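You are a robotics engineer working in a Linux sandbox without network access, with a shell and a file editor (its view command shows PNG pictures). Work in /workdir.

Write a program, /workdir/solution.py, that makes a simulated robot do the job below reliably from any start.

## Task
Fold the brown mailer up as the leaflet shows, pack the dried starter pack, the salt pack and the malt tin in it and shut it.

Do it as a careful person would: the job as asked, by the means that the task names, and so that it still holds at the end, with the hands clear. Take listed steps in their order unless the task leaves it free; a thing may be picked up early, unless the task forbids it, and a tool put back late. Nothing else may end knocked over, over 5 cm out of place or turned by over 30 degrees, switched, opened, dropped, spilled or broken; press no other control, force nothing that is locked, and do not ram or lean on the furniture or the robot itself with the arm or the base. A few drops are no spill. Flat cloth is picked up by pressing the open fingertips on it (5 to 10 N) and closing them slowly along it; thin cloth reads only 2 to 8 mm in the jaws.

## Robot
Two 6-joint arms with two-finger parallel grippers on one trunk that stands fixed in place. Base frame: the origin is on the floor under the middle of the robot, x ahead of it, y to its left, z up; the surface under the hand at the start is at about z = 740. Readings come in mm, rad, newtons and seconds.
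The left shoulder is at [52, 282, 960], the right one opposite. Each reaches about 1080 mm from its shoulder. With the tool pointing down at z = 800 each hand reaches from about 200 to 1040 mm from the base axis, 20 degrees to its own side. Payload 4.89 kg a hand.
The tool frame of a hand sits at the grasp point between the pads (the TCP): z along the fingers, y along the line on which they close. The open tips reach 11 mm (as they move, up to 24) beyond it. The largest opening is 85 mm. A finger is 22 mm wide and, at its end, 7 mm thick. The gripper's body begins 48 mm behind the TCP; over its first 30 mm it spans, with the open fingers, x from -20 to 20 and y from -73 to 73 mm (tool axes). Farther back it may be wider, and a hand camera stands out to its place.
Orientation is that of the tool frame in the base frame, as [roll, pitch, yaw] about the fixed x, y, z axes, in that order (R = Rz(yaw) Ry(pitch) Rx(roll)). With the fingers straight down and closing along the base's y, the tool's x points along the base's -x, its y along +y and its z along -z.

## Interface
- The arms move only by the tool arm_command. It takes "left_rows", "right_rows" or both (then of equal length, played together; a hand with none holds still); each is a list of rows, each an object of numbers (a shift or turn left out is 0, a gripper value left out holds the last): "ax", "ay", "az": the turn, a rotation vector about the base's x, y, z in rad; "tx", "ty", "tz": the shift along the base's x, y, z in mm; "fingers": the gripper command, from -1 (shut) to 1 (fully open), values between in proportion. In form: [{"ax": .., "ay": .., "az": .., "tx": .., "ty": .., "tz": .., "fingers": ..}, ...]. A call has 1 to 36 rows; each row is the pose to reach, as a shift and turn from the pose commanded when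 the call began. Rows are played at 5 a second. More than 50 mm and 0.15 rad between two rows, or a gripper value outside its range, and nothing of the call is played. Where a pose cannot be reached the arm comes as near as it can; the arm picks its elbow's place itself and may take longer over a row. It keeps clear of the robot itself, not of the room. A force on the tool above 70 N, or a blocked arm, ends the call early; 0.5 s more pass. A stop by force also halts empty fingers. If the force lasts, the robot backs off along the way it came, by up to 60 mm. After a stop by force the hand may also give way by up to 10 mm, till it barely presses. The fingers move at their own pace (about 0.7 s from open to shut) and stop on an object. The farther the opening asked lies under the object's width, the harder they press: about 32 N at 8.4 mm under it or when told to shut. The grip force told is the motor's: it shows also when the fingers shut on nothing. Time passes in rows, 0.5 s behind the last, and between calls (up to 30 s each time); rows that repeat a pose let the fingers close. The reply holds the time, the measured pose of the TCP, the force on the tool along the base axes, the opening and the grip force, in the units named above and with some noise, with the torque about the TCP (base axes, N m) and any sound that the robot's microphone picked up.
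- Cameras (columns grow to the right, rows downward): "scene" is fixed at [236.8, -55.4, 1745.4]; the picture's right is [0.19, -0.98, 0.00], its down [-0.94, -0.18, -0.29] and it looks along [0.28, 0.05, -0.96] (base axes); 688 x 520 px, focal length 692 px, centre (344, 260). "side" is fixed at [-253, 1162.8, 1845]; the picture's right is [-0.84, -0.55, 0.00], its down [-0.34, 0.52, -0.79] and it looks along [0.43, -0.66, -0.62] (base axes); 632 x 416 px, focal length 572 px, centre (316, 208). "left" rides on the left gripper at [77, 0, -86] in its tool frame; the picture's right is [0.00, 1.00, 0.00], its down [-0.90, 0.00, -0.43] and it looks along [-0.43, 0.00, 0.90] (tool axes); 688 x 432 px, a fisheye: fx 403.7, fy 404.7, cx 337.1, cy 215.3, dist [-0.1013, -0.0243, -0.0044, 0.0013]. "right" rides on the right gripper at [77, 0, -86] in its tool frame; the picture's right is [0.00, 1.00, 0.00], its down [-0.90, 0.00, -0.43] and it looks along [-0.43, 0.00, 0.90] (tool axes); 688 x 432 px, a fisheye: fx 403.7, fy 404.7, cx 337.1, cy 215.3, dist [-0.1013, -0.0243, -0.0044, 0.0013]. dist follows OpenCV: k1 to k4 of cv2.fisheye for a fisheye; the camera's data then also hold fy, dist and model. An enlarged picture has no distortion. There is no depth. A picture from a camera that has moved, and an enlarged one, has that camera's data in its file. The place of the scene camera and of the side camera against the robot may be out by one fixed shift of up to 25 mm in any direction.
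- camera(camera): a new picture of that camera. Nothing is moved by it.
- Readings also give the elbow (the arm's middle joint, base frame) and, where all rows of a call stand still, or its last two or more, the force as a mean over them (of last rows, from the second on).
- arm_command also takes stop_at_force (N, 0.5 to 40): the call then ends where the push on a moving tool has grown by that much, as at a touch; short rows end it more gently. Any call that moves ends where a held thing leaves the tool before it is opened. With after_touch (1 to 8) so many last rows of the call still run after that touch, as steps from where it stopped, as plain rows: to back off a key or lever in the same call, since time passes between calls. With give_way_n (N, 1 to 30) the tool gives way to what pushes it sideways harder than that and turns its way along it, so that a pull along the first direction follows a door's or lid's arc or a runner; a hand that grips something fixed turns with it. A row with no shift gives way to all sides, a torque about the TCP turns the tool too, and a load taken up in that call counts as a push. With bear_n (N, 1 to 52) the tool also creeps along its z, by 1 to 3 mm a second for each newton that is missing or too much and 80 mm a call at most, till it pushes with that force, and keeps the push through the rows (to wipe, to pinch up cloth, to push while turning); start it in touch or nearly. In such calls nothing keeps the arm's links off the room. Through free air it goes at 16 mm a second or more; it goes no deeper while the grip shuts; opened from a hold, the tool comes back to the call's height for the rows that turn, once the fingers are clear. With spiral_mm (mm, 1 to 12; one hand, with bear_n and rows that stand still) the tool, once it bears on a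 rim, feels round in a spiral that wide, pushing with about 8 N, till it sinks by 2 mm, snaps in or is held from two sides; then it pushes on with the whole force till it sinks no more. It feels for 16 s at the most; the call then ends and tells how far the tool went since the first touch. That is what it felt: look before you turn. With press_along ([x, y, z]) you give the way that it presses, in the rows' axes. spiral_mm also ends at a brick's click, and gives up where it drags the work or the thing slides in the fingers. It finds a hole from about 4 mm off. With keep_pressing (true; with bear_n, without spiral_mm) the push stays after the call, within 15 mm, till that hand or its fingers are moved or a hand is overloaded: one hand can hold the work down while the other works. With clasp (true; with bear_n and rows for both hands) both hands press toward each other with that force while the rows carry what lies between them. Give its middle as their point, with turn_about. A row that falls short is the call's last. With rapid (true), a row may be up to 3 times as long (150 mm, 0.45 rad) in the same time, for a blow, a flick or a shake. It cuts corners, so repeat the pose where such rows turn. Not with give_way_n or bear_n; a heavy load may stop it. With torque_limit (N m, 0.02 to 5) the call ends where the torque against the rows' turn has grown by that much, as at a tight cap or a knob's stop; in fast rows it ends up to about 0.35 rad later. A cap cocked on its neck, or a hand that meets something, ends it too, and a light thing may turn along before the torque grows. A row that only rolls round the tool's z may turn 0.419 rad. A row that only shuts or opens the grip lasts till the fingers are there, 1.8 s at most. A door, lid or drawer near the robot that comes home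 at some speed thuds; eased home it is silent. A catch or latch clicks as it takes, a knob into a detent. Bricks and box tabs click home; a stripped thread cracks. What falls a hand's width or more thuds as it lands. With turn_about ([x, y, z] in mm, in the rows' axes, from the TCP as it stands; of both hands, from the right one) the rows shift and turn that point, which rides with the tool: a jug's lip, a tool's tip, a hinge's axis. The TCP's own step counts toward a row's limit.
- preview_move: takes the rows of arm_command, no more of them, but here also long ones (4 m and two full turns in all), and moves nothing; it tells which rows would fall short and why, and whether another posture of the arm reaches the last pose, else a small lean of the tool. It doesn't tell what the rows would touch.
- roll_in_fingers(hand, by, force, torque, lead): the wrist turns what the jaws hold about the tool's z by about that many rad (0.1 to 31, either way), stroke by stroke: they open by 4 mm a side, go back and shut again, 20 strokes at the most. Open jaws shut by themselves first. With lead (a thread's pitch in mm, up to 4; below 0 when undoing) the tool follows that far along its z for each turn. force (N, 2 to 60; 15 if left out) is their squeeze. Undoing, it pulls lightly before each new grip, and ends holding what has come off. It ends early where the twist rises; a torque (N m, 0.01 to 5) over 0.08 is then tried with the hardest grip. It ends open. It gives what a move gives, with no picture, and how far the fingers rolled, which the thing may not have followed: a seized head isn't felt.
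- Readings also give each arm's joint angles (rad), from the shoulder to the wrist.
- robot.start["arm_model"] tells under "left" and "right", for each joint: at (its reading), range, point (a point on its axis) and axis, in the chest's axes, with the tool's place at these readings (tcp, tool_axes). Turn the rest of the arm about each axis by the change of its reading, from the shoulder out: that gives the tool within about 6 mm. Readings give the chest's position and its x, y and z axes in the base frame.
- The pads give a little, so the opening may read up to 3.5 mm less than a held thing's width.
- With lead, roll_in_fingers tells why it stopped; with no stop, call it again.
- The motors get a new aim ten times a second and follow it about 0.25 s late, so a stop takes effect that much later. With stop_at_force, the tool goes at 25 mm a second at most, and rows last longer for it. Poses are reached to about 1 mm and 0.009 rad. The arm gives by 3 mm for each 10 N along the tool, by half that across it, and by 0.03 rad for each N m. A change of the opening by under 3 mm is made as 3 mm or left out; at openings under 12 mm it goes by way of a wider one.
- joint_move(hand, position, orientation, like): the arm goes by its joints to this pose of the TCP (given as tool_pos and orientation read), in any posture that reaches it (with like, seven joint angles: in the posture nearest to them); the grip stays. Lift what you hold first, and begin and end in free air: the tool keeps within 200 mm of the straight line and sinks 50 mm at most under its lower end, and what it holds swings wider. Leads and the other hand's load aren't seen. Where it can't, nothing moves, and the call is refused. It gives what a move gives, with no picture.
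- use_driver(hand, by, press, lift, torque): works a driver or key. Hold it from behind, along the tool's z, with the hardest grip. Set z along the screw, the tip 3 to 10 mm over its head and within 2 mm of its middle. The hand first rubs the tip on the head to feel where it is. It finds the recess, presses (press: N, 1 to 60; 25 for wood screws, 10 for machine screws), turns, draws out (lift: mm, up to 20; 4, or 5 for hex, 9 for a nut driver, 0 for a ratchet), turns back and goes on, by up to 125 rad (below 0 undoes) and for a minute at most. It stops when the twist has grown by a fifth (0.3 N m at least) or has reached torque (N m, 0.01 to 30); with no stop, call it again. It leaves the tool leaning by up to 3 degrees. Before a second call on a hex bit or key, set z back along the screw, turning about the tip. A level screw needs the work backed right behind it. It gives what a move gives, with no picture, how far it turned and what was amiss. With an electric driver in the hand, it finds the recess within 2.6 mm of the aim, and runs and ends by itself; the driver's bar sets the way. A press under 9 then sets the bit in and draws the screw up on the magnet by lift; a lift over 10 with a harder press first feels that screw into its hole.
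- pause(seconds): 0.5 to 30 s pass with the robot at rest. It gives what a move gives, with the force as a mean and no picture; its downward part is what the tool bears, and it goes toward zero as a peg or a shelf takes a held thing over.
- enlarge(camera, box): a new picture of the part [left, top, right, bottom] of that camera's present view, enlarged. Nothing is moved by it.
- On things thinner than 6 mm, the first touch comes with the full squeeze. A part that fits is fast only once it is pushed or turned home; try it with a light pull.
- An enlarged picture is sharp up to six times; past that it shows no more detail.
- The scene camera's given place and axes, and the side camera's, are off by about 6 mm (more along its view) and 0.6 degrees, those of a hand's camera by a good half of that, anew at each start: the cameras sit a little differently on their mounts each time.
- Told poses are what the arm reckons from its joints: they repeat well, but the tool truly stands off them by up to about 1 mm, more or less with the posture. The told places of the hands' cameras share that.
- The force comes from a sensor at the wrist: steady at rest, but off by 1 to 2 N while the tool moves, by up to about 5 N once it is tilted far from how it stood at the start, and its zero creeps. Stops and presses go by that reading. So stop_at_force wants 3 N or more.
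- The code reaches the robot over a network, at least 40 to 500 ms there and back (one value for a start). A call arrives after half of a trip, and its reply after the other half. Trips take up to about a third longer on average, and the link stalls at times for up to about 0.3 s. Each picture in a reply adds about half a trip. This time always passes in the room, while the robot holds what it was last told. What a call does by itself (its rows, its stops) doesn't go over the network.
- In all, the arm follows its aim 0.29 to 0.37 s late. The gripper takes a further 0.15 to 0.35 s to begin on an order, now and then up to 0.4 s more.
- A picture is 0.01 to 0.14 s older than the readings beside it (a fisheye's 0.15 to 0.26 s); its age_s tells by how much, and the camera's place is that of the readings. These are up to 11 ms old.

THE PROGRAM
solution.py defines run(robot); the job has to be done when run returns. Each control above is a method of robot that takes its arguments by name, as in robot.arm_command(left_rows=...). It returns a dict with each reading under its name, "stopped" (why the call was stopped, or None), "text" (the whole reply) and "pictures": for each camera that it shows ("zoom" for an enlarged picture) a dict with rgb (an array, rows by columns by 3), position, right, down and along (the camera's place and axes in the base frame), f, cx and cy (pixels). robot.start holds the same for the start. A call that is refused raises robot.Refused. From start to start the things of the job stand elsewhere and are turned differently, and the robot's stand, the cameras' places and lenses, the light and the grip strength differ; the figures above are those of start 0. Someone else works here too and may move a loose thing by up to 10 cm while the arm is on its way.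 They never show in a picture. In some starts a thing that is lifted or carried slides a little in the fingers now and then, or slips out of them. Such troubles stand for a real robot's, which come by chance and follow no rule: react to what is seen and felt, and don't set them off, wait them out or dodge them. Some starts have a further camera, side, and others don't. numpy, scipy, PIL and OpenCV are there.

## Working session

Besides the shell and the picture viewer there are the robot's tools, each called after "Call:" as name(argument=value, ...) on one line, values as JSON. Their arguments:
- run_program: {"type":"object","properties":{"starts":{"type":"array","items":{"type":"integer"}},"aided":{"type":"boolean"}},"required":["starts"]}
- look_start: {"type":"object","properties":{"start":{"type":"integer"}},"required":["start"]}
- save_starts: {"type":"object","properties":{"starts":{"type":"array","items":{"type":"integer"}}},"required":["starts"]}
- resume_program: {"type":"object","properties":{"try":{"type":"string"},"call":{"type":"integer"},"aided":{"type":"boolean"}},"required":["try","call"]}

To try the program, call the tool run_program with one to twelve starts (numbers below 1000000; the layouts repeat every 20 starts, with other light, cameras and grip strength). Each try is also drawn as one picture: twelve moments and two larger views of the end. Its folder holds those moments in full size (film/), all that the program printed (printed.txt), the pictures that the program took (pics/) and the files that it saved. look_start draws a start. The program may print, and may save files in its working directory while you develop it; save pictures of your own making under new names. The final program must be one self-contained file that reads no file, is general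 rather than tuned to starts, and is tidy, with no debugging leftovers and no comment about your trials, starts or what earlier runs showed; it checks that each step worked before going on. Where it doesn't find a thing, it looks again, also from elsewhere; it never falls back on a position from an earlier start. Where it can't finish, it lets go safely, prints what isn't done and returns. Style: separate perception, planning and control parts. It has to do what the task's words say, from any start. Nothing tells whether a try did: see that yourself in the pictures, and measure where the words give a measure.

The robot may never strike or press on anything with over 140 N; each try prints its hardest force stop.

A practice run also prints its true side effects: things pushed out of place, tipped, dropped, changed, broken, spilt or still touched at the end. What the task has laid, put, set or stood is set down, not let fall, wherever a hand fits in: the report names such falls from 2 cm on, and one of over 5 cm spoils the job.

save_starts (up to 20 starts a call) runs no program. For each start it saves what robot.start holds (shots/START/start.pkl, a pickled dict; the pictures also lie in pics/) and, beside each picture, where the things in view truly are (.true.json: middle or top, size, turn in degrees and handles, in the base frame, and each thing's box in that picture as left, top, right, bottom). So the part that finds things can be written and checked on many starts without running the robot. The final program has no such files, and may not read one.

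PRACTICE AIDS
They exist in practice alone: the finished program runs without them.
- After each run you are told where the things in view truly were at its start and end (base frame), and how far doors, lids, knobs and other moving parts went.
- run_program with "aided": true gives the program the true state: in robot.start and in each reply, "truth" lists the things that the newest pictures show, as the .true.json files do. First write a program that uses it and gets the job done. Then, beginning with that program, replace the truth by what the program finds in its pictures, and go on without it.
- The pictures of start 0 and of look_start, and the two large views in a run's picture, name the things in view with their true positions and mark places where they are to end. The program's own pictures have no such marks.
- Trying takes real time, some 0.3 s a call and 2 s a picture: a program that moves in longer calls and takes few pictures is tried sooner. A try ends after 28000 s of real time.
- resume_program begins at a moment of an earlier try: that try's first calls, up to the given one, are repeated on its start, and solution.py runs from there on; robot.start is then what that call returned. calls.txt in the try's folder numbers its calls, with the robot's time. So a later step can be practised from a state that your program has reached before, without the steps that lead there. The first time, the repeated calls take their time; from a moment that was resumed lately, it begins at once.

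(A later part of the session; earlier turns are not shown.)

```bash
cd /workdir && cat src/e_skills.py
```

```text
def panel_point(hinge, out, angle, radius):
    """A point on the outer face of a panel that has swung up by `angle`."""
    return (hinge + UP * CARD / 2 + radius * (out * cos(angle) + UP * sin(angle))
            + CARD / 2 * (out * sin(angle) - UP * cos(angle)))


def finger_at(point, toward, axes, opening, behind=0.0):
    """The tool pose with the tip of the finger on the side `toward` at `point`, `behind` its pad's face."""
    across = unit(axes[:, 1] * (axes[:, 1] @ toward))
    return tip_at(point - across * (opening / 2 + behind), axes, opening)


class Folder:
    """The motions that fold and fill the mailer. Their poses are in the mailer's frame, `box`."""

    def __init__(self, hands):
        self.hands, self.box = hands, None
        self.doing = dict.fromkeys(SIDE, "waiting")
        self.way_out = {}
        self.last_moved = None
        self.taken_from = None

    # --- coming and going ---

    def _placed(self, hand, path):
        if self.doing[hand] not in ("pinching", "pressing"):
            self.doing[hand] = "moving"
        self.last_moved = hand
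        return [(self.box * p[0], p[1]) if isinstance(p, tuple) else self.box * p for p in path]

    def move(self, hand, path, step=48.0):
        self.hands.move(hand, self._placed(hand, path), step)

    def travel(self, hand, path, step=48.0):
        self.hands.travel(hand, self._placed(hand, path), step)

    def here(self, hand):
        return self.box.inverse() * self.hands.aim[hand]

    def swing(self, hand, pose, opening=None):
        self.hands.swing(hand, self._placed(hand, [pose])[0], opening)

    def aside(self, hand):
        """Takes a hand out of the scene camera's view and of the other arm's way."""
        if self.doing[hand] != "aside":
            self.hands.swing(hand, ASIDE[hand])
            self.doing[hand] = "aside"

    def park(self, hand, before=()):
        """Takes a hand to its side of the mailer, where its camera looks at that."""
        if before:
            self.travel(hand, before)
        if self.doing[hand] != "parked":
            self.hands.swing(hand, park_pose(hand, self.box))
            self.doing[hand] = "parked"

    def release(self, hand, opening=32):
        """Lets go of the mailer and draws the hand clear of it."""
        eased = self.box.inverse() * self.hands.pose(hand)
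        if self.doing[hand] == "pinching":
            self.move(hand, [(eased, opening)] * 4)
        elif self.doing[hand] == "pressing" and self.hands.opening(hand) > 20:
            self.move(hand, [(eased, 85)] * 3)
        way = self.way_out.pop(hand, [-eased.axes[:, 2] * far for far in (8, 90)])
        self.doing[hand] = "moving"
        self.travel(hand, [eased.moved(shift) for shift in way])

    def let_go(self, hand):
        if self.doing[hand] in ("moving", "pinching", "pressing"):
            self.release(hand)
        self.park(hand)

    def clear(self):
        """Puts down what is held and takes both hands away, wherever they were stopped."""
        if self.taken_from is not None:
            self.put_back()
        for hand in sorted(SIDE, key=lambda each: (self.doing[each] != "moving", each != self.last_moved)):
            if self.doing[hand] not in ("waiting", "aside", "parked") and self.hands.pose(hand).origin[2] < TABLE + 250:
                with suppress(Trouble):
                    self.release(hand, 60)
                here = self.hands.aim[hand]
                self.hands.travel(hand, [here.moved(UP * max(0, TABLE + 240 - here.origin[2]))], within=120)
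            self.aside(hand)

    # --- holding ---

    def hold_down(self, hand, point, axes, opening=0, force=28):
        touch = tip_against(point, -UP, axes, opening)
        self.swing(hand, touch.moved(UP * 70).drawn_back(30), opening)
        self.travel(hand, [touch.moved(UP * 10)], step=30)
        self.doing[hand] = "pressing"
        self.hands.press(hand, self.box * touch, force)

    def hold_side(self, hand):
        s = SIDE[hand]
        self.hold_down(hand, vec(s * 178, 0, CARD), stance(s * U, s * 22), 70, 24)

    def pinch(self, hand):
        """Shuts the fingers on a panel. Where they stall on it askew, they shut again while the hand rises."""
        self.doing[hand] = "pinching"
        here = self.here(hand)
        self.hands.grip(hand, 0)
        for _ in range(2):
            if self.hands.opening(hand) > 4:
                self.move(hand, [(here, 13)] * 3 + [(here.moved(UP * z), 0) for z in (-2, 0, 2, 4, 4, 4)])
        if not 1.2 < self.hands.opening(hand) < 4.6:
            raise Trouble(f"the {hand} hand did not get hold of the card")

    def take_front(self, hand, pinch, angle):
        """Pinches the front wall, which leans out at `angle`. The hand rises with its edge, or it would jam against the table."""
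        out, rise = -V * 18 * cos(angle), UP * WALL * (1 - sin(angle))
        low = pinch.moved(out - rise)
        self.swing(hand, pinch.moved(out).drawn_back(100), 50 + 40 * cos(angle))
        self.travel(hand, [low], step=30)
        self.doing[hand] = "pinching"
        closing = [(low.moved(rise * part), 24 * (1 - part)) for part in np.arange(5) / 4]
        self.move(hand, closing[:1] * 3 + closing + [pinch])
        self.pinch(hand)

    def hold_front(self, hand, angle=86):
        if self.doing[hand] != "pinching":
            s = SIDE[hand]
            self.take_front(hand, wall_pinch(s * 45, s * U, s * 17, 88), angle)
            self.hands.press(hand, self.hands.aim[hand], 5)

    def hold_under_flap(self, hand):
        """Pinches the front wall from the front, as the folded flap and wing bar the way from above."""
        if self.doing[hand] == "pinching":
            return
        s = SIDE[hand]
        pinch, way = wall_pinch(s * 24, s * U, 0, 88), [UP * 36, vec(0, -55, 40), vec(s * 50, -80, 110)]
        self.swing(hand, pinch.moved(way[-1]), 30)
        self.travel(hand, [pinch.moved(shift) for shift in way[1::-1]] + [pinch], step=30)
        self.way_out[hand] = way
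        self.pinch(hand)
        self.hands.press(hand, self.hands.aim[hand], 5)

    def hold_back(self, hand, slack):
        """Pinches the top of the lid and stands the back wall, which leans at `slack`, upright by it.

        The lid is tipped back a little, or the rolling side wall would catch on its wing."""
        s = SIDE[hand]

        def pose(wall, lid):
            crease = vec(s * 45, HALF_DEPTH, CARD / 2) + WALL * vec(0, cos(wall), sin(wall))
            return Frame(crease, turn(U, wall + lid - 90)) * tip_at(vec(0, 0, 93), stance(s * U, s * 10), CARD)

        above = pose(slack, 1).drawn_back(100)
        self.swing(hand, above.moved(vec(s * 60, -110, 0)), 80)
        self.travel(hand, [above, pose(slack, 1)], step=35)
        self.pinch(hand)
        sunk = self.hands.press(hand, self.hands.aim[hand], 5).origin - (self.box * pose(slack, 1)).origin
        self.move(hand, [pose(a, np.interp(a, (slack - 1, 90.5), (1, -2))).moved(UP * sunk[2]) for a in sweep(slack, 90.5, 4)])

    def back_stop(self):
        """Sets the left fingertips behind the box, so that it can't slide away from the other hand."""
        stop = tip_against(vec(0, HALF_DEPTH + CARD / 2, 26), -V, stance(-V, 0, 66))
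        self.park("left")
        self.swing("left", stop.drawn_back(150).moved(UP * 30), 0)
        self.travel("left", [stop.drawn_back(50), stop.moved(V * 6)], step=30)
        self.doing["left"] = "pressing"
        self.way_out["left"] = [V * 8, V * 8 - stop.axes[:, 2] * 150 + UP * 30]
        self.move("left", [stop.moved(-V)])

    def carry(self, hand, route):
        """Slides the mailer, which this hand pinches, through the frames of a route."""
        if route:
            pinch = self.here(hand)
            self.hands.move(hand, [frame * pinch.moved(UP * 2) for frame in [self.box, *route]] + [route[-1] * pinch], step=25)
            if self.hands.opening(hand) < 1.2:
                raise Trouble("the mailer slipped out of the fingers")
            self.box = route[-1]

    # --- front and back wall ---

    def drag(self, distance):
        """Draws the flat blank away from the robot under the right fingertips, which slip a little."""
        way = U @ self.box.axes
        self.hold_down("right", BLANK_MIDDLE + way * 40 + UP * CARD, self.box.axes.T @ stance(-V), 0, 32)
        self.move("right", [self.here("right").moved(way * distance * 1.15)], step=12)

    def peer_at_edge(self, hand, u):
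        self.swing(hand, tip_at(PRISING_SPOT + (u, 0, 110), PRISING), 0)
        self.hands.wait(0.5)
        self.doing[hand] = "peering"

    def prise_front_wall(self, hand, u, squeeze):
        """Presses the fingertips against the flat wall's edge, carries it up by friction, then pushes it on."""
        hinge = vec(u, -HALF_DEPTH, 0)
        pose = lambda a, r: tip_against(panel_point(hinge, -V, a, r), V, PRISING)
        beside = pose(0, WALL + 7)
        self.travel(hand, [beside.moved(UP * 10)], step=30)
        free = self.hands.force(hand) @ self.box.axes[:, 1]
        down = self.box.inverse() * self.hands.skim(hand, self.box * beside)
        advance = 9.0
        while True:
            self.move(hand, [down.moved(V * advance)] * 2, step=4)
            missing = squeeze + self.hands.force(hand) @ self.box.axes[:, 1] - free
            if missing < 2:
                break
            advance += min(missing / 3.0, 4.0)
            if advance > 28:
                raise Trouble("the front wall's edge was not felt")
        interference = squeeze / 3.5
        hinge = hinge + V * (advance - 7 - interference)
        path = [pose(a, WALL - interference) for a in np.r_[sweep(3, 24, 3), sweep(29, 44, 5)]]
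        self.move(hand, path + [pose(42, WALL), pose(36, WALL + 6), pose(12, WALL + 8)])
        low = lambda a: pose(a, WALL).moved(-UP * np.interp(a, (4, 24, 90), (0, 18, 13)))
        self.move(hand, [low(a) for a in sweep(8, 88, 8)] + [pose(a, 48) for a in sweep(96, 115, 8)])
        back = [pose(a, 48) for a in sweep(115, 90, 13)] + [low(a) for a in (76, 60, 44)]
        self.travel(hand, back + [low(44).moved(vec(0, -15, 90))])

    def slide(self, hand, side, route, angle):
        """Takes the blank by its half-raised front wall and slides it along a route."""
        self.take_front(hand, slide_pinch(side), angle)
        recoil = Frame(V * 11, np.eye(3))  # let go, the wall springs back and pushes the blank off the fingers
        self.carry(hand, route[:-1] + [route[-1] * recoil.inverse()])
        self.release(hand, 72)
        self.box = route[-1]

    def fold_front_wall(self, angle, top):
        """Bends the front wall far over, as it springs back a good part of the way."""
        pose = lambda a: wall_pinch(45, U, 17, a)
        self.hold_front("right", angle)
        sunk = UP * (self.here("right").origin[2] - pose(88).origin[2])
        self.move("right", [pose(a).moved(sunk) for a in sweep(88, top, 6)])
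        self.hands.wait(20)
        self.move("right", [pose(a).moved(sunk) for a in sweep(top, 88, 8)])

    def scoop(self, hand, point, axes, pivot, heel, pitch):
        """Slides the shut fingers under a flat panel while the other hand tips the mailer up by its front wall."""
        holder, under = OTHER[hand], tip_at(point, axes)
        outside = under.moved(-unit(axes[:, 2] * vec(1, 1, 0)) * 60)
        level, about = self.here(holder), vec(SIDE[holder] * pivot, -HALF_DEPTH, 0)
        spin = turn(V, SIDE[holder] * heel) @ turn(U, pitch)
        self.move(holder, [Frame(about + spin @ (level.origin - about), spin @ level.axes)], step=15)
        try:
            self.swing(hand, outside.moved(UP * 60), 0)
            self.travel(hand, [outside, under], step=40)
        finally:
            self.move(holder, [level], step=15)

    def fold_back_wall(self, top):
        """Swings back wall, lid and flap up together, and far over."""
        hinge = vec(-54, HALF_DEPTH, 0)
        axes = lambda a: turn(UP, -np.interp(a, (75, 140), (12, 55))) @ stance(U, -60)
        pose = lambda a: tip_against(panel_point(hinge, V, a, 184), -V * sin(a) + UP * cos(a), axes(a))
        self.hold_front("right")
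        self.scoop("left", vec(-54, 238, 13), axes(0), 200, 15, 16)
        self.release("right", 44)
        self.hold_down("right", vec(8, 2, CARD), stance(0.4 * U - V, 22, -16))
        self.move("left", [pose(a) for a in np.r_[sweep(12, 96, 7), sweep(84, 36, 12)]])
        self.release("right")
        self.hold_side("right")
        self.move("left", [pose(a) for a in sweep(44, top, 8)])
        self.hands.wait(20)
        back = [pose(a) for a in sweep(top, 60, 13)]
        self.park("left", back + [back[-1].moved(vec(-150, 0, 20))])
        self.let_go("right")

    # --- ears and wings ---

    def _fold_in(self, hand, hinge, end, radius, lean, lean_back, slack, first, top):
        """Swings an ear or wing round its upright crease from `first` to `top`; `end` is 1 at the back, -1 at the front.

        The hand leans no more than it must, since that brings the wrist down toward the things on the table."""
        s, foot, spin = SIDE[hand], vec(0, end * HALF_DEPTH, CARD / 2), turn(U, -end * slack)
        wall = Frame(foot - spin @ foot, spin)

        def pose(a):
            along, push = vec(s * cos(a), -end * sin(a), 0), vec(-s * sin(a), -end * cos(a), 0)
            axes = turn(UP, s * end * np.interp(a, (0, 50, 120), (8, 0, -lean_back))) @ stance(-V, s * lean)
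            return wall * tip_against(hinge + radius * along - push * CARD / 2, push, axes)

        self.travel(hand, [(pose(first).drawn_back(80).moved(UP * 15), 0), pose(first).drawn_back(35), pose(first)])
        self.move(hand, [pose(a) for a in sweep(first + 13, top, 14)])
        self.hands.wait(3)
        self.park(hand, [pose(a) for a in sweep(top, 55, 22)] + [pose(55).drawn_back(18)])

    def fold_ear(self, hand, end, run_up):
        hinge = vec(SIDE[hand] * EAR_HINGE, end * HALF_DEPTH, 22)
        lean, lean_back, slack, first = (58, 24, 8, -28) if end > 0 else (46, 12, 2, -38)
        self._fold_in(hand, hinge, end, 37, lean, lean_back, slack, first - run_up, 160)

    def peer_at_front_ear(self, hand):
        """Looks from behind, where an ear that still stands out shows against the table."""
        self.travel(hand, [self.here(hand).moved(V * 120)])
        self.hands.wait(0.5)
        self.doing[hand] = "peering"

    def fold_wing(self, hand, top):
        self._fold_in(hand, vec(SIDE[hand] * WING_HINGE, HALF_DEPTH + 2, 104), 1, 39, 55, 18, 0, -28, top)

    # --- side walls ---

    def raise_side(self, hand):
        s = SIDE[hand]
        hinge, out = vec(s * HALF_LENGTH, -26, 0), s * U
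        axes = lambda a: turn(UP, np.interp(a, (20, 70), (28 if hand == "right" else 0, 0))) @ stance(-out, s * 47)
        pose = lambda a: tip_against(panel_point(hinge, out, a, 104), -out * sin(a) + UP * cos(a), axes(a))
        self.scoop(hand, hinge + out * 104 + UP * 13, axes(0), 120, 12, 4)
        self.move(hand, [pose(a) for a in sweep(18, 98, 10)] + [pose(98)] * 3)
        self.park(hand, [pose(a) for a in sweep(98, 50, 16)] + [pose(50).moved(out * 80)])

    def roll(self, hand, raised, bent):
        """Stands the outer wall up and rolls the inner one over the ears, from the angles at which they rest."""
        s, gap = SIDE[hand], 52.0

        def pose(outer, top):
            """The inner fingertip on the inner wall; it keeps its place there, as sliding would curl the finger."""
            way = lambda a: vec(s * cos(a), 0, sin(a))
            touch = (vec(s * HALF_LENGTH, -4, CARD / 2) + WALL * way(outer) + 7 * way(outer + min(top, 90))
                     + 37 * way(outer + top) + CARD / 2 * way(outer + top - 90))
            axes = stance(-V, s * np.interp(outer + top, (90, 180, 244), (32, 22, 0)), -10)
            return finger_at(touch, -s * U, axes, gap, np.interp(outer + top, (130, 190), (PAD_THICKNESS, 0)))

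        start = pose(raised - 11, bent)
        self.travel(hand, [(start.moved(vec(s * 55, 0, 40)), gap), start.moved(vec(s * 40, 0, 0))])
        path = [pose(a, bent) for a in sweep(raised, 90, 8)] + [pose(90, a) for a in sweep(bent + 10, 154, 8)]
        free = self.hands.force(hand)
        self.move(hand, path, step=9)
        if np.linalg.norm(self.hands.force(hand) - free) > 14:
            raise Trouble(f"the {hand} inner wall jammed")
        self.doing[hand] = "pinching"

    def seat(self, hand):
        """Squeezes the doubled wall and works it down until its tab clicks into the slot.

        The tab rides up on the base on its way there, and too hard a squeeze takes it past the slot."""
        pinch = lambda z, width=10: tip_at(vec(SIDE[hand] * (95 - width / 2), -4, z), stance(-V, 0, -10), width)
        clicks = self.hands.clicks
        for count, squeeze in enumerate((5, 3, 5, 2, 6, 4, 0)):
            if count == 2:  # the ear of a slack front wall props the side wall up
                self.let_go(OTHER[hand])
                self.hold_front(OTHER[hand], 84)
            self.move(hand, [(pinch(14), 14)] * 5 if count else [(pinch(28, 22), 22)] * 5)
            self.move(hand, [pinch(28)] + [(pinch(min(z, 31)), squeeze) for z in range(28, 36)])
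            if self.hands.opening(hand) > 11:
                self.move(hand, [(pinch(min(z, 35)), 0) for z in range(31, 39)])
            self.hands.play({hand: [self.box * pinch(14)] * 2}, step=3, stop_at_force=40)
            if self.hands.clicks > clicks:
                self.move(hand, [((self.box.inverse() * self.hands.pose(hand)).moved(-UP), 0)] * 6)
                return
        raise Trouble(f"the {hand} tab did not click into its slot")

    def level_top(self, hand):
        """Presses the top of a locked side wall flat, which drives the tab fully home."""
        self.hold_down(hand, vec(SIDE[hand] * 88, -8, WALL + CARD), stance(-V, 0, -10), 0, 20)

    # --- packing, with the right hand ---

    def hover(self, pose):
        self.swing("right", self.box.inverse() * pose, 85)
        self.hands.wait(0.5)

    def holds(self, width):
        return abs(self.hands.opening("right") - width) < 3.6

    def pick(self, grasp, width):
        """Takes a thing across its width; `grasp` is the tool's pose in the base frame."""
        self.hands.swing("right", grasp.moved(UP * 100), width + 22)
        self.hands.travel("right", [grasp.moved(UP * 40)])
        if self.hands.play({"right": [grasp]}, stop_at_force=12):
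            raise Trouble("something was in the fingers' way")
        self.hands.grip("right", width - 6)
        if not self.holds(width):
            self.hands.grip("right", width + 22)
            raise Trouble("the thing was not where the fingers closed")
        self.taken_from = grasp
        self.hands.travel("right", [grasp.moved(UP * 45)], step=30)

    def put_back(self):
        grasp, self.taken_from = self.taken_from, None
        here = self.hands.aim["right"]
        self.hands.travel("right", [here.moved(UP * max(0, TABLE + 110 - here.origin[2]))])
        self.hands.swing("right", grasp.moved(UP * 60))
        self.hands.play({"right": [grasp]}, stop_at_force=6)
        self.hands.grip("right", self.hands.opening("right") + 20)

    def put(self, down, width):
        """Carries the held thing round the lid and over the right wall, and sets it down with the tool at `down`.

        It stays low for as long as it can, so that it would not fall far."""
        here, beside = self.here("right"), Frame(vec(215, -15, down.origin[2] + 42), down.axes)
        if here.origin[0] < 270:
            self.travel("right", [here.moved(U * (270 - here.origin[0]))], step=35)
        self.swing("right", beside.moved(U * 55))
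        for path in ([beside], [beside.moved(vec(-45, 0, 40)), down.moved(vec(0, -5, 80))], [down.moved(UP * 26)], []):
            if not self.holds(width):
                self.taken_from = None
                raise Trouble("the thing slipped out of the fingers")
            if path:
                self.travel("right", path, step=35)
        self.hands.play({"right": [self.box * down] * 2}, stop_at_force=6)
        self.hands.grip("right", width + 5)
        self.taken_from = None
        self.move("right", [down.moved(UP * 26)], step=15)

    def shove(self, first, last, axes):
        """Pushes a thing's face along the floor of the box with the shut fingers."""
        way = unit(last - first)
        pose = lambda p: tip_against(p + UP * 15, way, axes)
        self.move("right", [(self.here("right"), 0)] * 4 + [pose(first - way * 8).moved(UP * 22), pose(first - way * 8)], step=15)
        self.move("right", [pose(last)] * 2, step=6)
        self.move("right", [pose(last - way * 6), pose(last - way * 6).moved(UP * 24)], step=15)

    def leave_box(self):
        up = self.here("right").moved(vec(0, -8, 60))
        self.park("right", [up, up.moved(vec(150, -30, 20))])

    # --- the lid ---

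    def fold_flap(self):
        """Creases the flap only so far that it still springs against the front wall and holds the lid."""
        crease, gap = vec(-62, HALF_DEPTH + 2, CARD / 2 + WALL + LID), 9.0
        pose = lambda a: tip_at(crease + turn(U, a) @ vec(0, 0, 33), turn(U, a) @ np.column_stack([UP, -V, U]), gap)
        self.travel("left", [(Frame(vec(-230, 0, 190), stance(-V, -60)), 40), pose(0).drawn_back(110), pose(0)])
        self.hands.grip("left", gap)
        self.move("left", [pose(a) for a in np.r_[sweep(0, 112, 8), sweep(112, 48, 8)]])
        self.hands.grip("left", 34)
        self.park("left", [pose(48).drawn_back(110)])

    def tuck_in(self):
        """Brings the lid down with the flap bent so far that it passes behind the front wall."""
        hinge, gap = vec(10, HALF_DEPTH, CARD / 2 + WALL), 44.0

        def pose(lid, flap):
            """The front finger's tip on the flap while the rear finger's lies on the lid."""
            lid_axes, flap_axes = turn(U, lid), turn(U, lid + flap)
            crease = hinge + lid_axes @ vec(0, 0, LID)
            on_flap = crease + flap_axes @ vec(0, CARD / 2, 32)
            inward, down = lid_axes @ V, lid_axes @ -UP
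            depth = CARD / 2 - (on_flap - crease) @ inward
            on_lid = on_flap + inward * depth + down * np.sqrt(gap ** 2 - depth ** 2)
            across = unit(on_lid - on_flap)
            return tip_at((on_lid + on_flap) / 2, np.column_stack([U, -across, np.cross(U, -across)]), gap)

        above = lambda v, z: finger_at(hinge + vec(0, v, z), -V, stance(U), gap)
        self.swing("right", above(-177, 195), gap)
        self.travel("right", [above(-15, 175)])
        free = self.hands.force("right")[2]
        self.move("right", [above(-15, 140), above(-18, 125), above(-30, 113), above(-45, 95), pose(32, 108), pose(40, 114)], step=12)
        for bend in (117, 125, 133):
            self.move("right", [pose(46, bend), pose(51, bend)], step=8)
            self.move("right", [pose(a, bend - 0.3 * (a - 56)) for a in sweep(54, 66, 2)] + [pose(66, bend - 3)] * 2)
            if self.hands.force("right")[2] - free < 7:
                break
        else:
            raise Trouble("the flap did not go in")
        self.move("right", [on_lid(66.5, *each) for each in zip(np.linspace(-21, -6, 9), np.linspace(48, 80, 9))])

    def press_lid(self, first):
        """Presses the lid shut from the angle `first` with one finger, and holds it so for a while."""
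        self.move("right", [on_lid(first)] * 2 + [on_lid(a) for a in sweep(first + 3, 94, 3)])
        self.hands.wait(10)
        self.park("right", [(on_lid(94)[0].moved(UP * z), 85) for z in (3, 8, 80)])


def on_lid(angle, lean=-6, opening=80):
    """The tool pose, with its opening, in which the rear fingertip lies on the lid."""
    point = vec(10, HALF_DEPTH, CARD / 2 + WALL) + turn(U, angle) @ vec(0, CARD / 2, 58)
    return finger_at(point, V, stance(U, 0, lean), opening), opening
```

```bash
cd /workdir && cat src/c_plan.py src/d_control.py src/x_dev.py; cat /tmp/hook_b.py; cat all.sh mk
```

```text
ASIDE = {"left": Frame((200, 880, TABLE + 300), stance(V - 0.5 * U, -12, 30)),
         "right": Frame((430, -660, TABLE + 300), stance(-V - 0.3 * U))}


def park_pose(hand, box):
    s = SIDE[hand]
    return Frame.level(*box.origin, -90) * tip_at(vec(s * 250, -10, 180), stance(s * U - 0.3 * V, s * 36))


def wall_pinch(u, camera, lean, angle):
    """The tool pose that pinches the front wall when that stands at `angle`."""
    foot, spin = vec(0, -HALF_DEPTH, CARD / 2), turn(U, 90 - angle)
    return Frame(foot - spin @ foot, spin) * tip_at(vec(u, -HALF_DEPTH, 36), stance(camera, lean), CARD)


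def slide_pinch(side):
    return wall_pinch(side * 28, side * U, 0, 86)


def patch(u_first, u_last, v_first, v_last):
    return np.array([(u_first, v_first, 0), (u_last, v_first, 0), (u_last, v_last, 0), (u_first, v_last, 0)], float)


BLANK_MIDDLE = vec(0, 77, 0)
PRISING, PRISING_SPOT, HOLDING_SPOT = stance(-V, 0, 3), vec(0, -131, 0), vec(0, 20, CARD)

# For each stage: the area in which both arms reach all round the mailer, and the room that the hands need there.
STATIONS = {
    "walls": ([(316, 130), (316, 250), (420, 320), (480, 320), (480, 110), (340, 110)], [patch(-220, 30, 200, 300)]),
    "sides": ([(433, 275), (450, 330), (500, 330), (500, 275)],
              [patch(-245, 245, -100, 130), patch(-290, 290, -36, -16), patch(-380, 380, -40, -10), patch(-150, 150, 0, 160)]),
    "packing": ([(433, 275), (450, 370), (500, 370), (500, 275)], [patch(-120, far, -90, 150) for far in (130, 160, 190, 220)]),
    "lid": ([(415, 180), (415, 240), (450, 260), (500, 250), (500, 180)], [patch(-160, 160, -130, 150)]),
}


class Planner:
    """Chooses poses and routes from the arms' reach and the map of the table."""

    def __init__(self, arms):
        self.arms, self.table = arms, None

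    def viewpoints(self, hand, box):
        """Poses from which this hand's camera sees the whole blank, from two sides."""
        middle, arm = box.world(BLANK_MIDDLE), self.arms[hand]
        home = unit((arm.points[0] - middle) * (1, 1, 0))
        poses = [Frame(middle + 30 * home + 67 * way + UP * 310, stance(way)) for way in (turn(UP, a) @ home for a in (-75, 75))]
        return [pose for pose in poses if arm.follow([pose])]

    def _room_behind(self, capsules):
        """How far an arm keeps from the leaflet, which leans away from it."""
        ends, radii = np.vstack(capsules[:2]), np.tile(capsules[2], 2)
        return np.min(self.table.back + np.minimum(0.4 * (ends[:, 2] - TABLE), 150) - ends[:, 0] - radii)

    def overhang(self, point):
        """How much too near the table's edge this point is for a fingertip to stand there."""
        column = np.clip(int(self.table.cells(point)[0]), 0, self.table.edge.shape[1] - 1)
        return self.table.edge[0, column] + 18 - point[0]

    def prise(self, box):
        """Which hand lifts the front wall, where along its edge, and how the other hand leans as it holds the base."""
        options = []
        for lifter, u in product(SIDE, (28, -28, 60, -60)):
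            arm, holder = self.arms[lifter], self.arms[OTHER[lifter]]
            path = [box * tip_at(PRISING_SPOT + (u, v, z), PRISING) for v, z in ((0, 110), (0, 0), (91, 45))]
            lifting = [arm.capsules(joints) for joints in arm.follow(path)]
            if len(lifting) < len(path) or self.overhang(path[1].origin) > 0:
                continue
            cramp = max(0, 400 - np.linalg.norm((path[1].origin - arm.points[0])[:2]))  # near its foot an arm touches harshly
            for azimuth, side in product(range(10, 180, 20), (1, -1)):
                lean = vec(cos(azimuth), sin(azimuth), 0)
                axes = turn(np.cross(UP, lean), 30) @ stance(side * lean)
                reached = holder.follow([box * tip_at(HOLDING_SPOT + UP * z, axes) for z in (90, 0)])
                if len(reached) == 2:
                    holding = holder.capsules(reached[-1])
                    apart = min(gaps(holding, each).min() for each in lifting)
                    behind = min(map(self._room_behind, [holding, *lifting]))
                    options.append((min(apart, 65) + 2 * min(behind, 15) - abs(u) / 10 - cramp / 4 + side, lifter, u, axes))
        if not options:
            raise Trouble("the blank is out of reach")
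        return max(options, key=lambda option: option[0])[1:]

    def _costs(self, outlines, yaw, pivot):
        """For each cell of the map, how bad it is to have the mailer's point `pivot` there."""
        table, spin = self.table, turn(UP, yaw)
        shapes = [((each - pivot) @ spin.T)[:, 1::-1] / table.CELL for each in outlines]
        half = int(np.abs(np.vstack(shapes)).max()) + 1
        room = cv2.erode(table.clearance, paint([each + half for each in shapes], (2 * half + 1,) * 2), borderType=cv2.BORDER_REPLICATE)
        support = table.SPOTS[..., 0] - (spin @ pivot)[0] - table.edge
        return (np.maximum(24 - room, 0) ** 2 + np.maximum(80 - support, 0) ** 2) / 50

    def _strain(self, points):
        """How awkward it is for the better placed arm to reach down to these points."""
        left, right = self.arms["left"], self.arms["right"]
        away = lambda point: np.linalg.norm((points - point)[..., :2], axis=-1)
        shoulder = left.forward(left.solve(ASIDE["left"]))[1][1]
        with_right = np.max([np.abs(away(right.points[0]) - 580) - 280, 225 - away(shoulder)], 0)
        by_deck = np.maximum(ROBOT_FRONT + 85 - points[..., 0], 0)
        return np.maximum(np.minimum(with_right, 345 - away(left.points[0])), by_deck) ** 2 / 10

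    def station(self, stage, box, outlines):
        """Where the mailer is to lie for a stage of the work."""
        (corners, room), spots = STATIONS[stage], self.table.SPOTS
        costs = np.linalg.norm(spots[..., :2] - np.mean(corners, 0), axis=-1) / 200
        costs += 2 * self._costs(outlines, -90, np.zeros(3)) + sum(self._costs([each], -90, np.zeros(3)) for each in room)
        costs[paint([self.table.cells(np.insert(corners, 2, 0, axis=1))], costs.shape) == 0] = np.inf
        return Frame.level(*spots.reshape(-1, 3)[np.argmin(costs)], -90)

    def route(self, box, goal, outlines):
        """Frames through which the mailer slides and turns to the goal, keeping off all else and on the table."""
        if np.linalg.norm(goal.origin - box.origin) < 12 and abs(wrap(goal.yaw - box.yaw)) < 3:
            return []
        outlines = outlines + [patch(-90, 90, -125, 0)]
        corners = np.vstack(outlines)
        pivot = vec(0, (corners[:, 1].min() + corners[:, 1].max()) / 2, 0)
        yaws, part = np.arange(0, 360, 10), np.s_[10:-20:2, 50:-30:2]
        spots = self.table.SPOTS[part]
        costs = 1 + np.array([self._costs(outlines, yaw, pivot)[part] + self._strain(spots + turn(UP, yaw) @ (-V * HALF_DEPTH - pivot))
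                              for yaw in yaws])
        nodes = np.arange(costs.size).reshape(costs.shape)
        links = []
        for k, i, j in product((0, 1), (-1, 0, 1), (-1, 0, 1)):
            here = nodes[:, 1:-1, 1:-1].ravel()
            there = np.roll(nodes, (k, i, j), (0, 1, 2))[:, 1:-1, 1:-1].ravel()
            if (k, i, j) > (0, 0, 0):
                links.append((np.linalg.norm((2 * k, i, j)) * (costs.flat[here] + costs.flat[there]), here, there))
        lengths, heres, theres = map(np.concatenate, zip(*links))

        def node(frame):
            nearest = np.argmin(np.linalg.norm(spots - frame.world(pivot), axis=-1))
            return nodes[int(round(frame.yaw / 10)) % len(yaws)].flat[nearest]

        graph = sparse.csr_matrix((lengths, (heres, theres)), (costs.size,) * 2)
        onward = dijkstra(graph, directed=False, indices=node(goal), return_predecessors=True)[1]
        frames, at = [], onward[node(box)]
        while at >= 0 and at != node(goal):
            k, i, j = np.unravel_index(at, costs.shape)
            frames.append(Frame.level(*(spots[i, j] - turn(UP, yaws[k]) @ pivot), yaws[k]))
            at = onward[at]
        return frames + [goal]

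    def slide(self, box, route):
        """The hand and side of the wall that take the blank farthest along a route, and that part of the route."""
        options = []
        for hand, side in product(("right", "left"), (1, -1)):
            pinch = slide_pinch(side)
            idle = self.arms[OTHER[hand]]
            path = [box * pinch.moved(UP * 100)] + [frame * pinch for frame in [box, *route]]
            reached = self.arms[hand].follow(path, other_arm=idle.capsules(idle.solve(ASIDE[OTHER[hand]])))
            options.append((hand, side, route[:max(0, len(reached) - 2)]))
        hand, side, part = max(options, key=lambda option: len(option[2]))
        if not part:
            raise Trouble("neither hand can slide the blank")
        return hand, side, part

    def grasp(self, name, thing, grip, mailer):
        """Of the ways to take a thing with the tool at `grip` in its frame, the handiest that keeps off the mailer's outlines.

        Where the wrist is at its limit, the jaws may come a little askew: they square the thing up as they close."""
        arm, options, rims = self.arms["right"], [], np.vstack(mailer)[::3]
        ways = product((0, 180), (0, 9, -9)) if THINGS[name][1] else product(range(0, 360, 30), [0])
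        for spin, skew in ways:
            pose = thing * Frame.level(0, 0, 0, spin + skew) * grip
            reached = [arm.capsules(joints, OPEN_FINGERS) for joints in arm.follow([pose.moved(UP * z) for z in (110, 55, 0)])]
            room = min(gaps(each, (rims, rims + UP, 0)).min() for each in reached) if len(reached) == 3 else 0
            if room > 3:
                cramp = max(0, 50 - arm.own_gap(reached[-1])) + max(0, 30 - room)
                options.append((abs(wrap(thing.yaw + spin + 90)) + 8 * cramp + 4 * abs(skew), pose))
        if not options:
            raise Trouble(f"the {name} is out of reach")
        return min(options, key=lambda option: option[0])[1]

# ======================================================================================
# Control: moving the two hands
# ======================================================================================

class Hands:
    """Turns paths of tool poses into the robot's rows and keeps the latest readings."""

    def __init__(self, robot):
        self.robot, self.reply = robot, robot.start
        self.arms = {hand: Arm(robot.start, hand) for hand in SIDE}
        self.aim = {hand: self.pose(hand) for hand in SIDE}
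        self.clicks = 0

    def pose(self, hand):
        axes = Rotation.from_euler("xyz", self.reply[hand + "_orientation"]).as_matrix()
        return Frame(self.reply[hand + "_tool_pos"], axes)

    def force(self, hand):
        return np.array(self.reply[hand + "_force"], float)

    def opening(self, hand):
        return float(self.reply[hand + "_gripper_width"])

    def wait(self, seconds):
        self.reply = self.robot.pause(seconds=seconds)

    def _steps(self, hand, path, step):
        """Cuts a path of poses, or (pose, opening) pairs, into steps that one row can make."""
        here, steps = self.aim[hand], []
        for stop in path:
            there, opening = stop if isinstance(stop, tuple) else (stop, None)
            shift = there.origin - here.origin
            spin = Rotation.from_matrix(there.axes @ here.axes.T).as_rotvec()
            count = max(1, int(np.ceil(max(np.linalg.norm(shift) / step, np.linalg.norm(spin) / 0.145) - 1e-6)))
            for part in np.arange(1, count + 1) / count:
                axes = Rotation.from_rotvec(spin * part).as_matrix() @ here.axes
                steps.append((Frame(here.origin + shift * part, axes), opening))
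            here = there
        return steps

    def _row(self, hand, pose, opening):
        start = self.aim[hand]
        spin = Rotation.from_matrix(pose.axes @ start.axes.T).as_rotvec()
        row = dict(zip(("tx", "ty", "tz", "ax", "ay", "az"), map(float, np.r_[pose.origin - start.origin, spin])))
        if opening is not None:
            row["fingers"] = float(np.clip(opening / 42.5 - 1, -1, 1))
        return row

    def play(self, paths, step=48.0, **options):
        """Moves the hands along their paths together; returns why it stopped early, or None."""
        steps = {hand: self._steps(hand, path, step) for hand, path in paths.items()}
        first, count = 0, max(map(len, steps.values()))
        while first < count:
            part = {hand: [each[min(i, len(each) - 1)] for i in range(first, min(first + 36, count))]
                    for hand, each in steps.items()}
            rows = {hand + "_rows": [self._row(hand, *each) for each in part[hand]] for hand in part}
            self.reply = self.robot.arm_command(**rows, **options)
            self.clicks += "click" in self.reply["text"]
            stopped = self.reply["stopped"]
            if not stopped:
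                self.aim.update({hand: part[hand][-1][0] for hand in part})
                first += 36
                continue
            self.aim = {hand: self.pose(hand) for hand in SIDE}
            if "left the tool" not in stopped:
                return stopped
            first += int(re.search(r"row (\d+)", stopped).group(1)) - 1
            rest = {hand: each[min(first, len(each) - 1):] for hand, each in steps.items()}
            return self.play(rest, step, **options)
        return None

    def move(self, hand, path, step=48.0):
        stopped = self.play({hand: path}, step)
        if stopped:
            raise Trouble(f"the {hand} hand was stopped: {stopped}")

    def travel(self, hand, path, step=48.0, within=8.0):
        """A move that ends in free air, where the reading of the pose can be taken as the aim."""
        self.move(hand, path, step)
        miss = np.linalg.norm(self.pose(hand).origin - self.aim[hand].origin)
        self.aim[hand] = self.pose(hand)
        if miss > within:
            raise Trouble(f"the {hand} hand fell {miss:.0f} mm short")

    def swing(self, hand, pose, opening=None):
        """Travels straight to a pose, the wrist turning the way round that its joints allow."""
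        path = self.arms[hand].transit(np.array(self.reply[hand + "_joint angles"])[Arm.JOINTS], self.aim[hand], pose)
        self.travel(hand, [(each, opening) for each in path])

    def press(self, hand, touch, force):
        """Goes down past the pose `touch`, where the hand meets something, until it bears `force`."""
        along = touch.axes[:, 2]
        give = -0.18 * UP - 0.13 * along * along[2]  # mm for each N; the arm is softer along the tool
        free = self.force(hand)[2]
        pose = touch.moved(give * force)
        self.move(hand, [touch.moved(UP * 2), pose], step=12)
        for _ in range(3):
            missing = force - (self.force(hand)[2] - free)
            if abs(missing) < np.clip(0.2 * force, 1.2, 3.0):
                break
            pose = pose.moved(give * missing)
            self.move(hand, [pose])
        return pose

    def skim(self, hand, touch):
        """Feels for the table near the pose `touch` and returns the pose that just clears it."""
        self.move(hand, [touch.moved(UP * 2)] * 3)
        free = self.force(hand)[2]
        for height in np.arange(1.0, -4.0, -0.5):
            self.move(hand, [touch.moved(UP * height)] * 3)
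            borne = self.force(hand)[2] - free
            if borne > 1.2:
                return touch.moved(UP * (height + 0.3 * borne + 0.2))
        raise Trouble("the table was not felt")

    def grip(self, hand, opening):
        self.move(hand, [(self.aim[hand], opening)] * 6)
        return self.opening(hand)


# ---------------- development only ----------------
import pickle, traceback
np.set_printoptions(precision=1, suppress=True, linewidth=250)
def short(n): return ''.join(w[0] for w in n.split()) if n!='lid' else n
PIV={'back wall':(0,51.6),'front wall':(0,-51.6),'left outer wall':(-93.4,0),'right outer wall':(93.4,0)}
MINE={'fw':'front','bw':'back','lid':'lid','tf':'flap',**{h[0]+k:f'{h} {n}' for h in SIDE for k,n in dict(be='back ear',fe='front ear',lw='wing',ow='outer',wt='top',iw='inner').items()}}
class Spy:
    def __init__(s,robot):
        s.r=robot; s.T={}; s.n=0; s.t=0; s.f=open('log.txt','w'); s.g=open('all.txt','w'); s.ang={}; s.saved=[]; s.job=None; s.pics=[]
    def say(s,*a): print('%4d t%3.0f'%(s.n,s.t),*a,file=s.f,flush=True)
    def __getattr__(s,n):
        f=getattr(s.r,n)
        if n in('start','Refused'): return f
        def g(**k):
            s.n+=1; r=f(**k); s.t=r.get('time',s.t); now={t['name'].replace('brown mailer ',''):t for t in r.get('truth',[])}
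            s.T={**s.T,**now} if n in('camera','enlarge') else now
            if n in('camera','enlarge'): s.pics.append(s.n); s.saved.append(dict(n=s.n,cam=k['camera'],truth=now,state=s.job.eyes.tracker.state.copy()))
            else:
                x=' | '.join(l for l in r['text'].split('\n') if l.strip() and not l.startswith(('time','left_','right_','chest','left joints allow','right joints allow','stops so far','hardest press')) and 'as much as was asked' not in l)
                print(s.n,'t%.0f'%s.t,n,*[(h[0],np.round(r[h+'_tool_pos']).tolist(),np.round(r[h+'_force']).tolist(),r[h+'_gripper_width']) for h in SIDE],*['%s=%.0f'%(short(k),v['now']) for k,v in now.items() if 'now' in v and short(k) in MINE],file=s.g,flush=True)
                if x: s.say('    >',(x or r['stopped'])[:230])
            return r
        return g
    def fit(s):
        T=s.T; A=[];B=[]
        for k,p in PIV.items():
            if k in T and 'pivot' in T[k]: A.append(p); B.append(T[k]['pivot'][:2])
        if 'brown mailer' in T:
            m=T['brown mailer']
            for e in(-1,0,1): A.append((e*60,0)); B.append(np.array(m['centre'][:2])+e*60*vec(cos(m['yaw']),sin(m['yaw'])))
        if len(A)<2: return None
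        A=np.array(A,float);B=np.array(B,float); a,b=(A-A.mean(0))@[1,1j],(B-B.mean(0))@[1,1j]; z=np.sum(b*a.conj()); z/=abs(z); c=B.mean(0)@[1,1j]-z*(A.mean(0)@[1,1j])
        return Frame.level(c.real,c.imag,740,np.degrees(np.angle(z)))
    def state(s,est=False):
        j=s.job; f=s.fit(); now={short(k):round(v['now']) for k,v in s.T.items() if 'now' in v and short(k) in MINE}; out=[]
        ch={k:v for k,v in now.items() if abs(v-s.ang.get(k,0))>=3}; s.ang.update(ch)
        if f and j.box: d=f.local(j.box.origin); out.append('err(%.1f %.1f %.1f)'%(d[0],d[1],wrap(j.box.yaw-f.yaw)))
        m=s.T.get('brown mailer',{})
        if m and m.get('tilt',0)>2: out.append('tilt%.0f'%m['tilt'])
        out+=['%s=%d'%x for x in ch.items()]
        if est: out+=['[%s~%d/%d]'%(k,j.angle(MINE[k]),v) for k,v in now.items() if abs(j.angle(MINE[k])-v)>5]
        else: out+=['%s%s w%.1f'%(k[0].upper(),j.hands.force(k)@j.box.axes,j.hands.opening(k)) for k in SIDE if j.box and j.folder.doing[k] in('pinching','pressing')]
        return ' '.join(out)
    def watch(s,job):
        s.job=job
        def wrapup(o,name,after):
            f=getattr(o,name)
            def g(*a,**k):
                try: r=f(*a,**k)
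                except Trouble as e: s.say('!!',name,e,s.state()); raise
                after(name,a,r); return r
            setattr(o,name,g)
        fr=lambda f:f and '%.0f %.0f %.0f'%(*f.origin[:2],f.yaw)
        for n in 'drag hold_down hold_front hold_under_flap hold_back back_stop carry prise_front_wall slide fold_front_wall scoop fold_back_wall fold_ear fold_wing raise_side roll seat pick put shove fold_flap tuck_in press_lid put_back'.split():
            wrapup(job.folder,n,lambda n,a,r:s.say(' ',n,a[0] if a and isinstance(a[0],str) else '',s.state(),'w%.1f'%job.hands.opening('right') if n=='pick' else ''))
        upd=Tracker.update
        def update(k,v): s.L=0; s.L=upd(k,v); return s.L
        Tracker.update=update
        wrapup(job,'look',lambda n,a,r:s.say('look',fr(job.box),'L%d'%s.L,s.state(True)))
        wrapup(job,'gauge',lambda n,a,r:s.say('gauged',fr(job.box),s.state(True),job.eyes.tracker.state[22:].reshape(3,6).round(1).tolist()))
        wrapup(job,'map_table',lambda n,a,r:(s.say('map edge %.0f back %.0f'%(job.planner.table.edge.mean(),job.planner.table.back),{k[:4]:[fr(x) for x in v] for k,v in job.places.items()}),pickle.dump(dict(vars(job.planner.table)),open('map%d.pkl'%s.n,'wb'))))
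        wrapup(job.planner,'station',lambda n,a,r:s.say('station',a[0],fr(r)))
        wrapup(job.planner,'prise',lambda n,a,r:s.say('plan',r[0],r[1],r[2][:,2]*10))
        wrapup(job.planner,'slide',lambda n,a,r:s.say('plan slide',r[0],len(r[2]),'of',len(a[1]),fr(r[2][-1])))
        def thing(n,a,r):
            t=s.T.get(a[0]); s.say('thing',a[0][:4],fr(r),t and r and 'err %s %.0f'%((r.origin-t['centre'])[:2],wrap(r.yaw+90-t['yaw'],180)))
        wrapup(job.eyes,'measure_thing',thing)
        wrapup(job.eyes,'sees_inside',lambda n,a,r:s.say('inside',a[0][:4],r,[(k[:4],(s.fit() or job.box).local(s.T[k]['centre']),round(s.T[k].get('tilt',0))) for k in THINGS if k in s.T]))
        best=Matches.best
        def b(m):
            r=best(m); s.scores.append('%.2f'%r[1]); return r
        s.scores=[]; Matches.best=b; say=s.say
        def say2(*a): say(*a,'sc '+','.join(s.scores[-9:]) if s.scores else ''); s.scores.clear()
        s.say=say2
_run,_Job=run,Job
def run(robot):
    global Job
    spy=Spy(robot)
    def Job(r): j=_Job(r); spy.watch(j); globals().get('tweak',lambda *a:0)(j,spy); return j
    try: _run(spy)
    except Exception: traceback.print_exc(); spy.say(traceback.format_exc())
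    finally: pickle.dump(spy.saved,open('saved.pkl','wb')); spy.say('end',spy.state(True))
_t=G['tweak']
def tw(j,spy):
    _t(j,spy)
    ft=j.find_thing; moved=set()
    def find(name,grip):
        if name not in moved:
            moved.add(name); want={'malt tin':(122,0),'salt pack':(140,0),'dried starter pack':(150,70)}[name]
            p=j.box.world((*want,0)); q=s.d.joint(name).qpos[:2]*1000; s.place(name,p[0]-q[0],p[1]-q[1],0); spy.say('MOVED',name)
        return ft(name,grip)
    j.find_thing=find
    st=j.folder.seat
    def seat(hand):
        st(hand)
        if hand=='left': raise G['Trouble']('pretend')
    j.folder.seat=seat
G['tweak']=tw
#!/bin/bash
# all.sh hook layouts...
cd /workdir; hook=$1; shift
./mk src/x_dev.py; cp solution.py /tmp/dry/sol.py
export OMP_NUM_THREADS=1 OPENBLAS_NUM_THREADS=1
printf '%s\n' "$@" | xargs -P2 -I{} sh -c "./r rep/full.py {} $hook > /tmp/dry/out{}.txt 2>&1"
for n in "$@"; do cut -c1-250 /tmp/dry/out$n.txt; done
#!/bin/bash
cd /workdir; python3 build.py src/a_geometry.py src/b_vision.py src/c_arms.py src/c_plan.py src/d_control.py src/e_skills.py src/f_job.py "$@"
```

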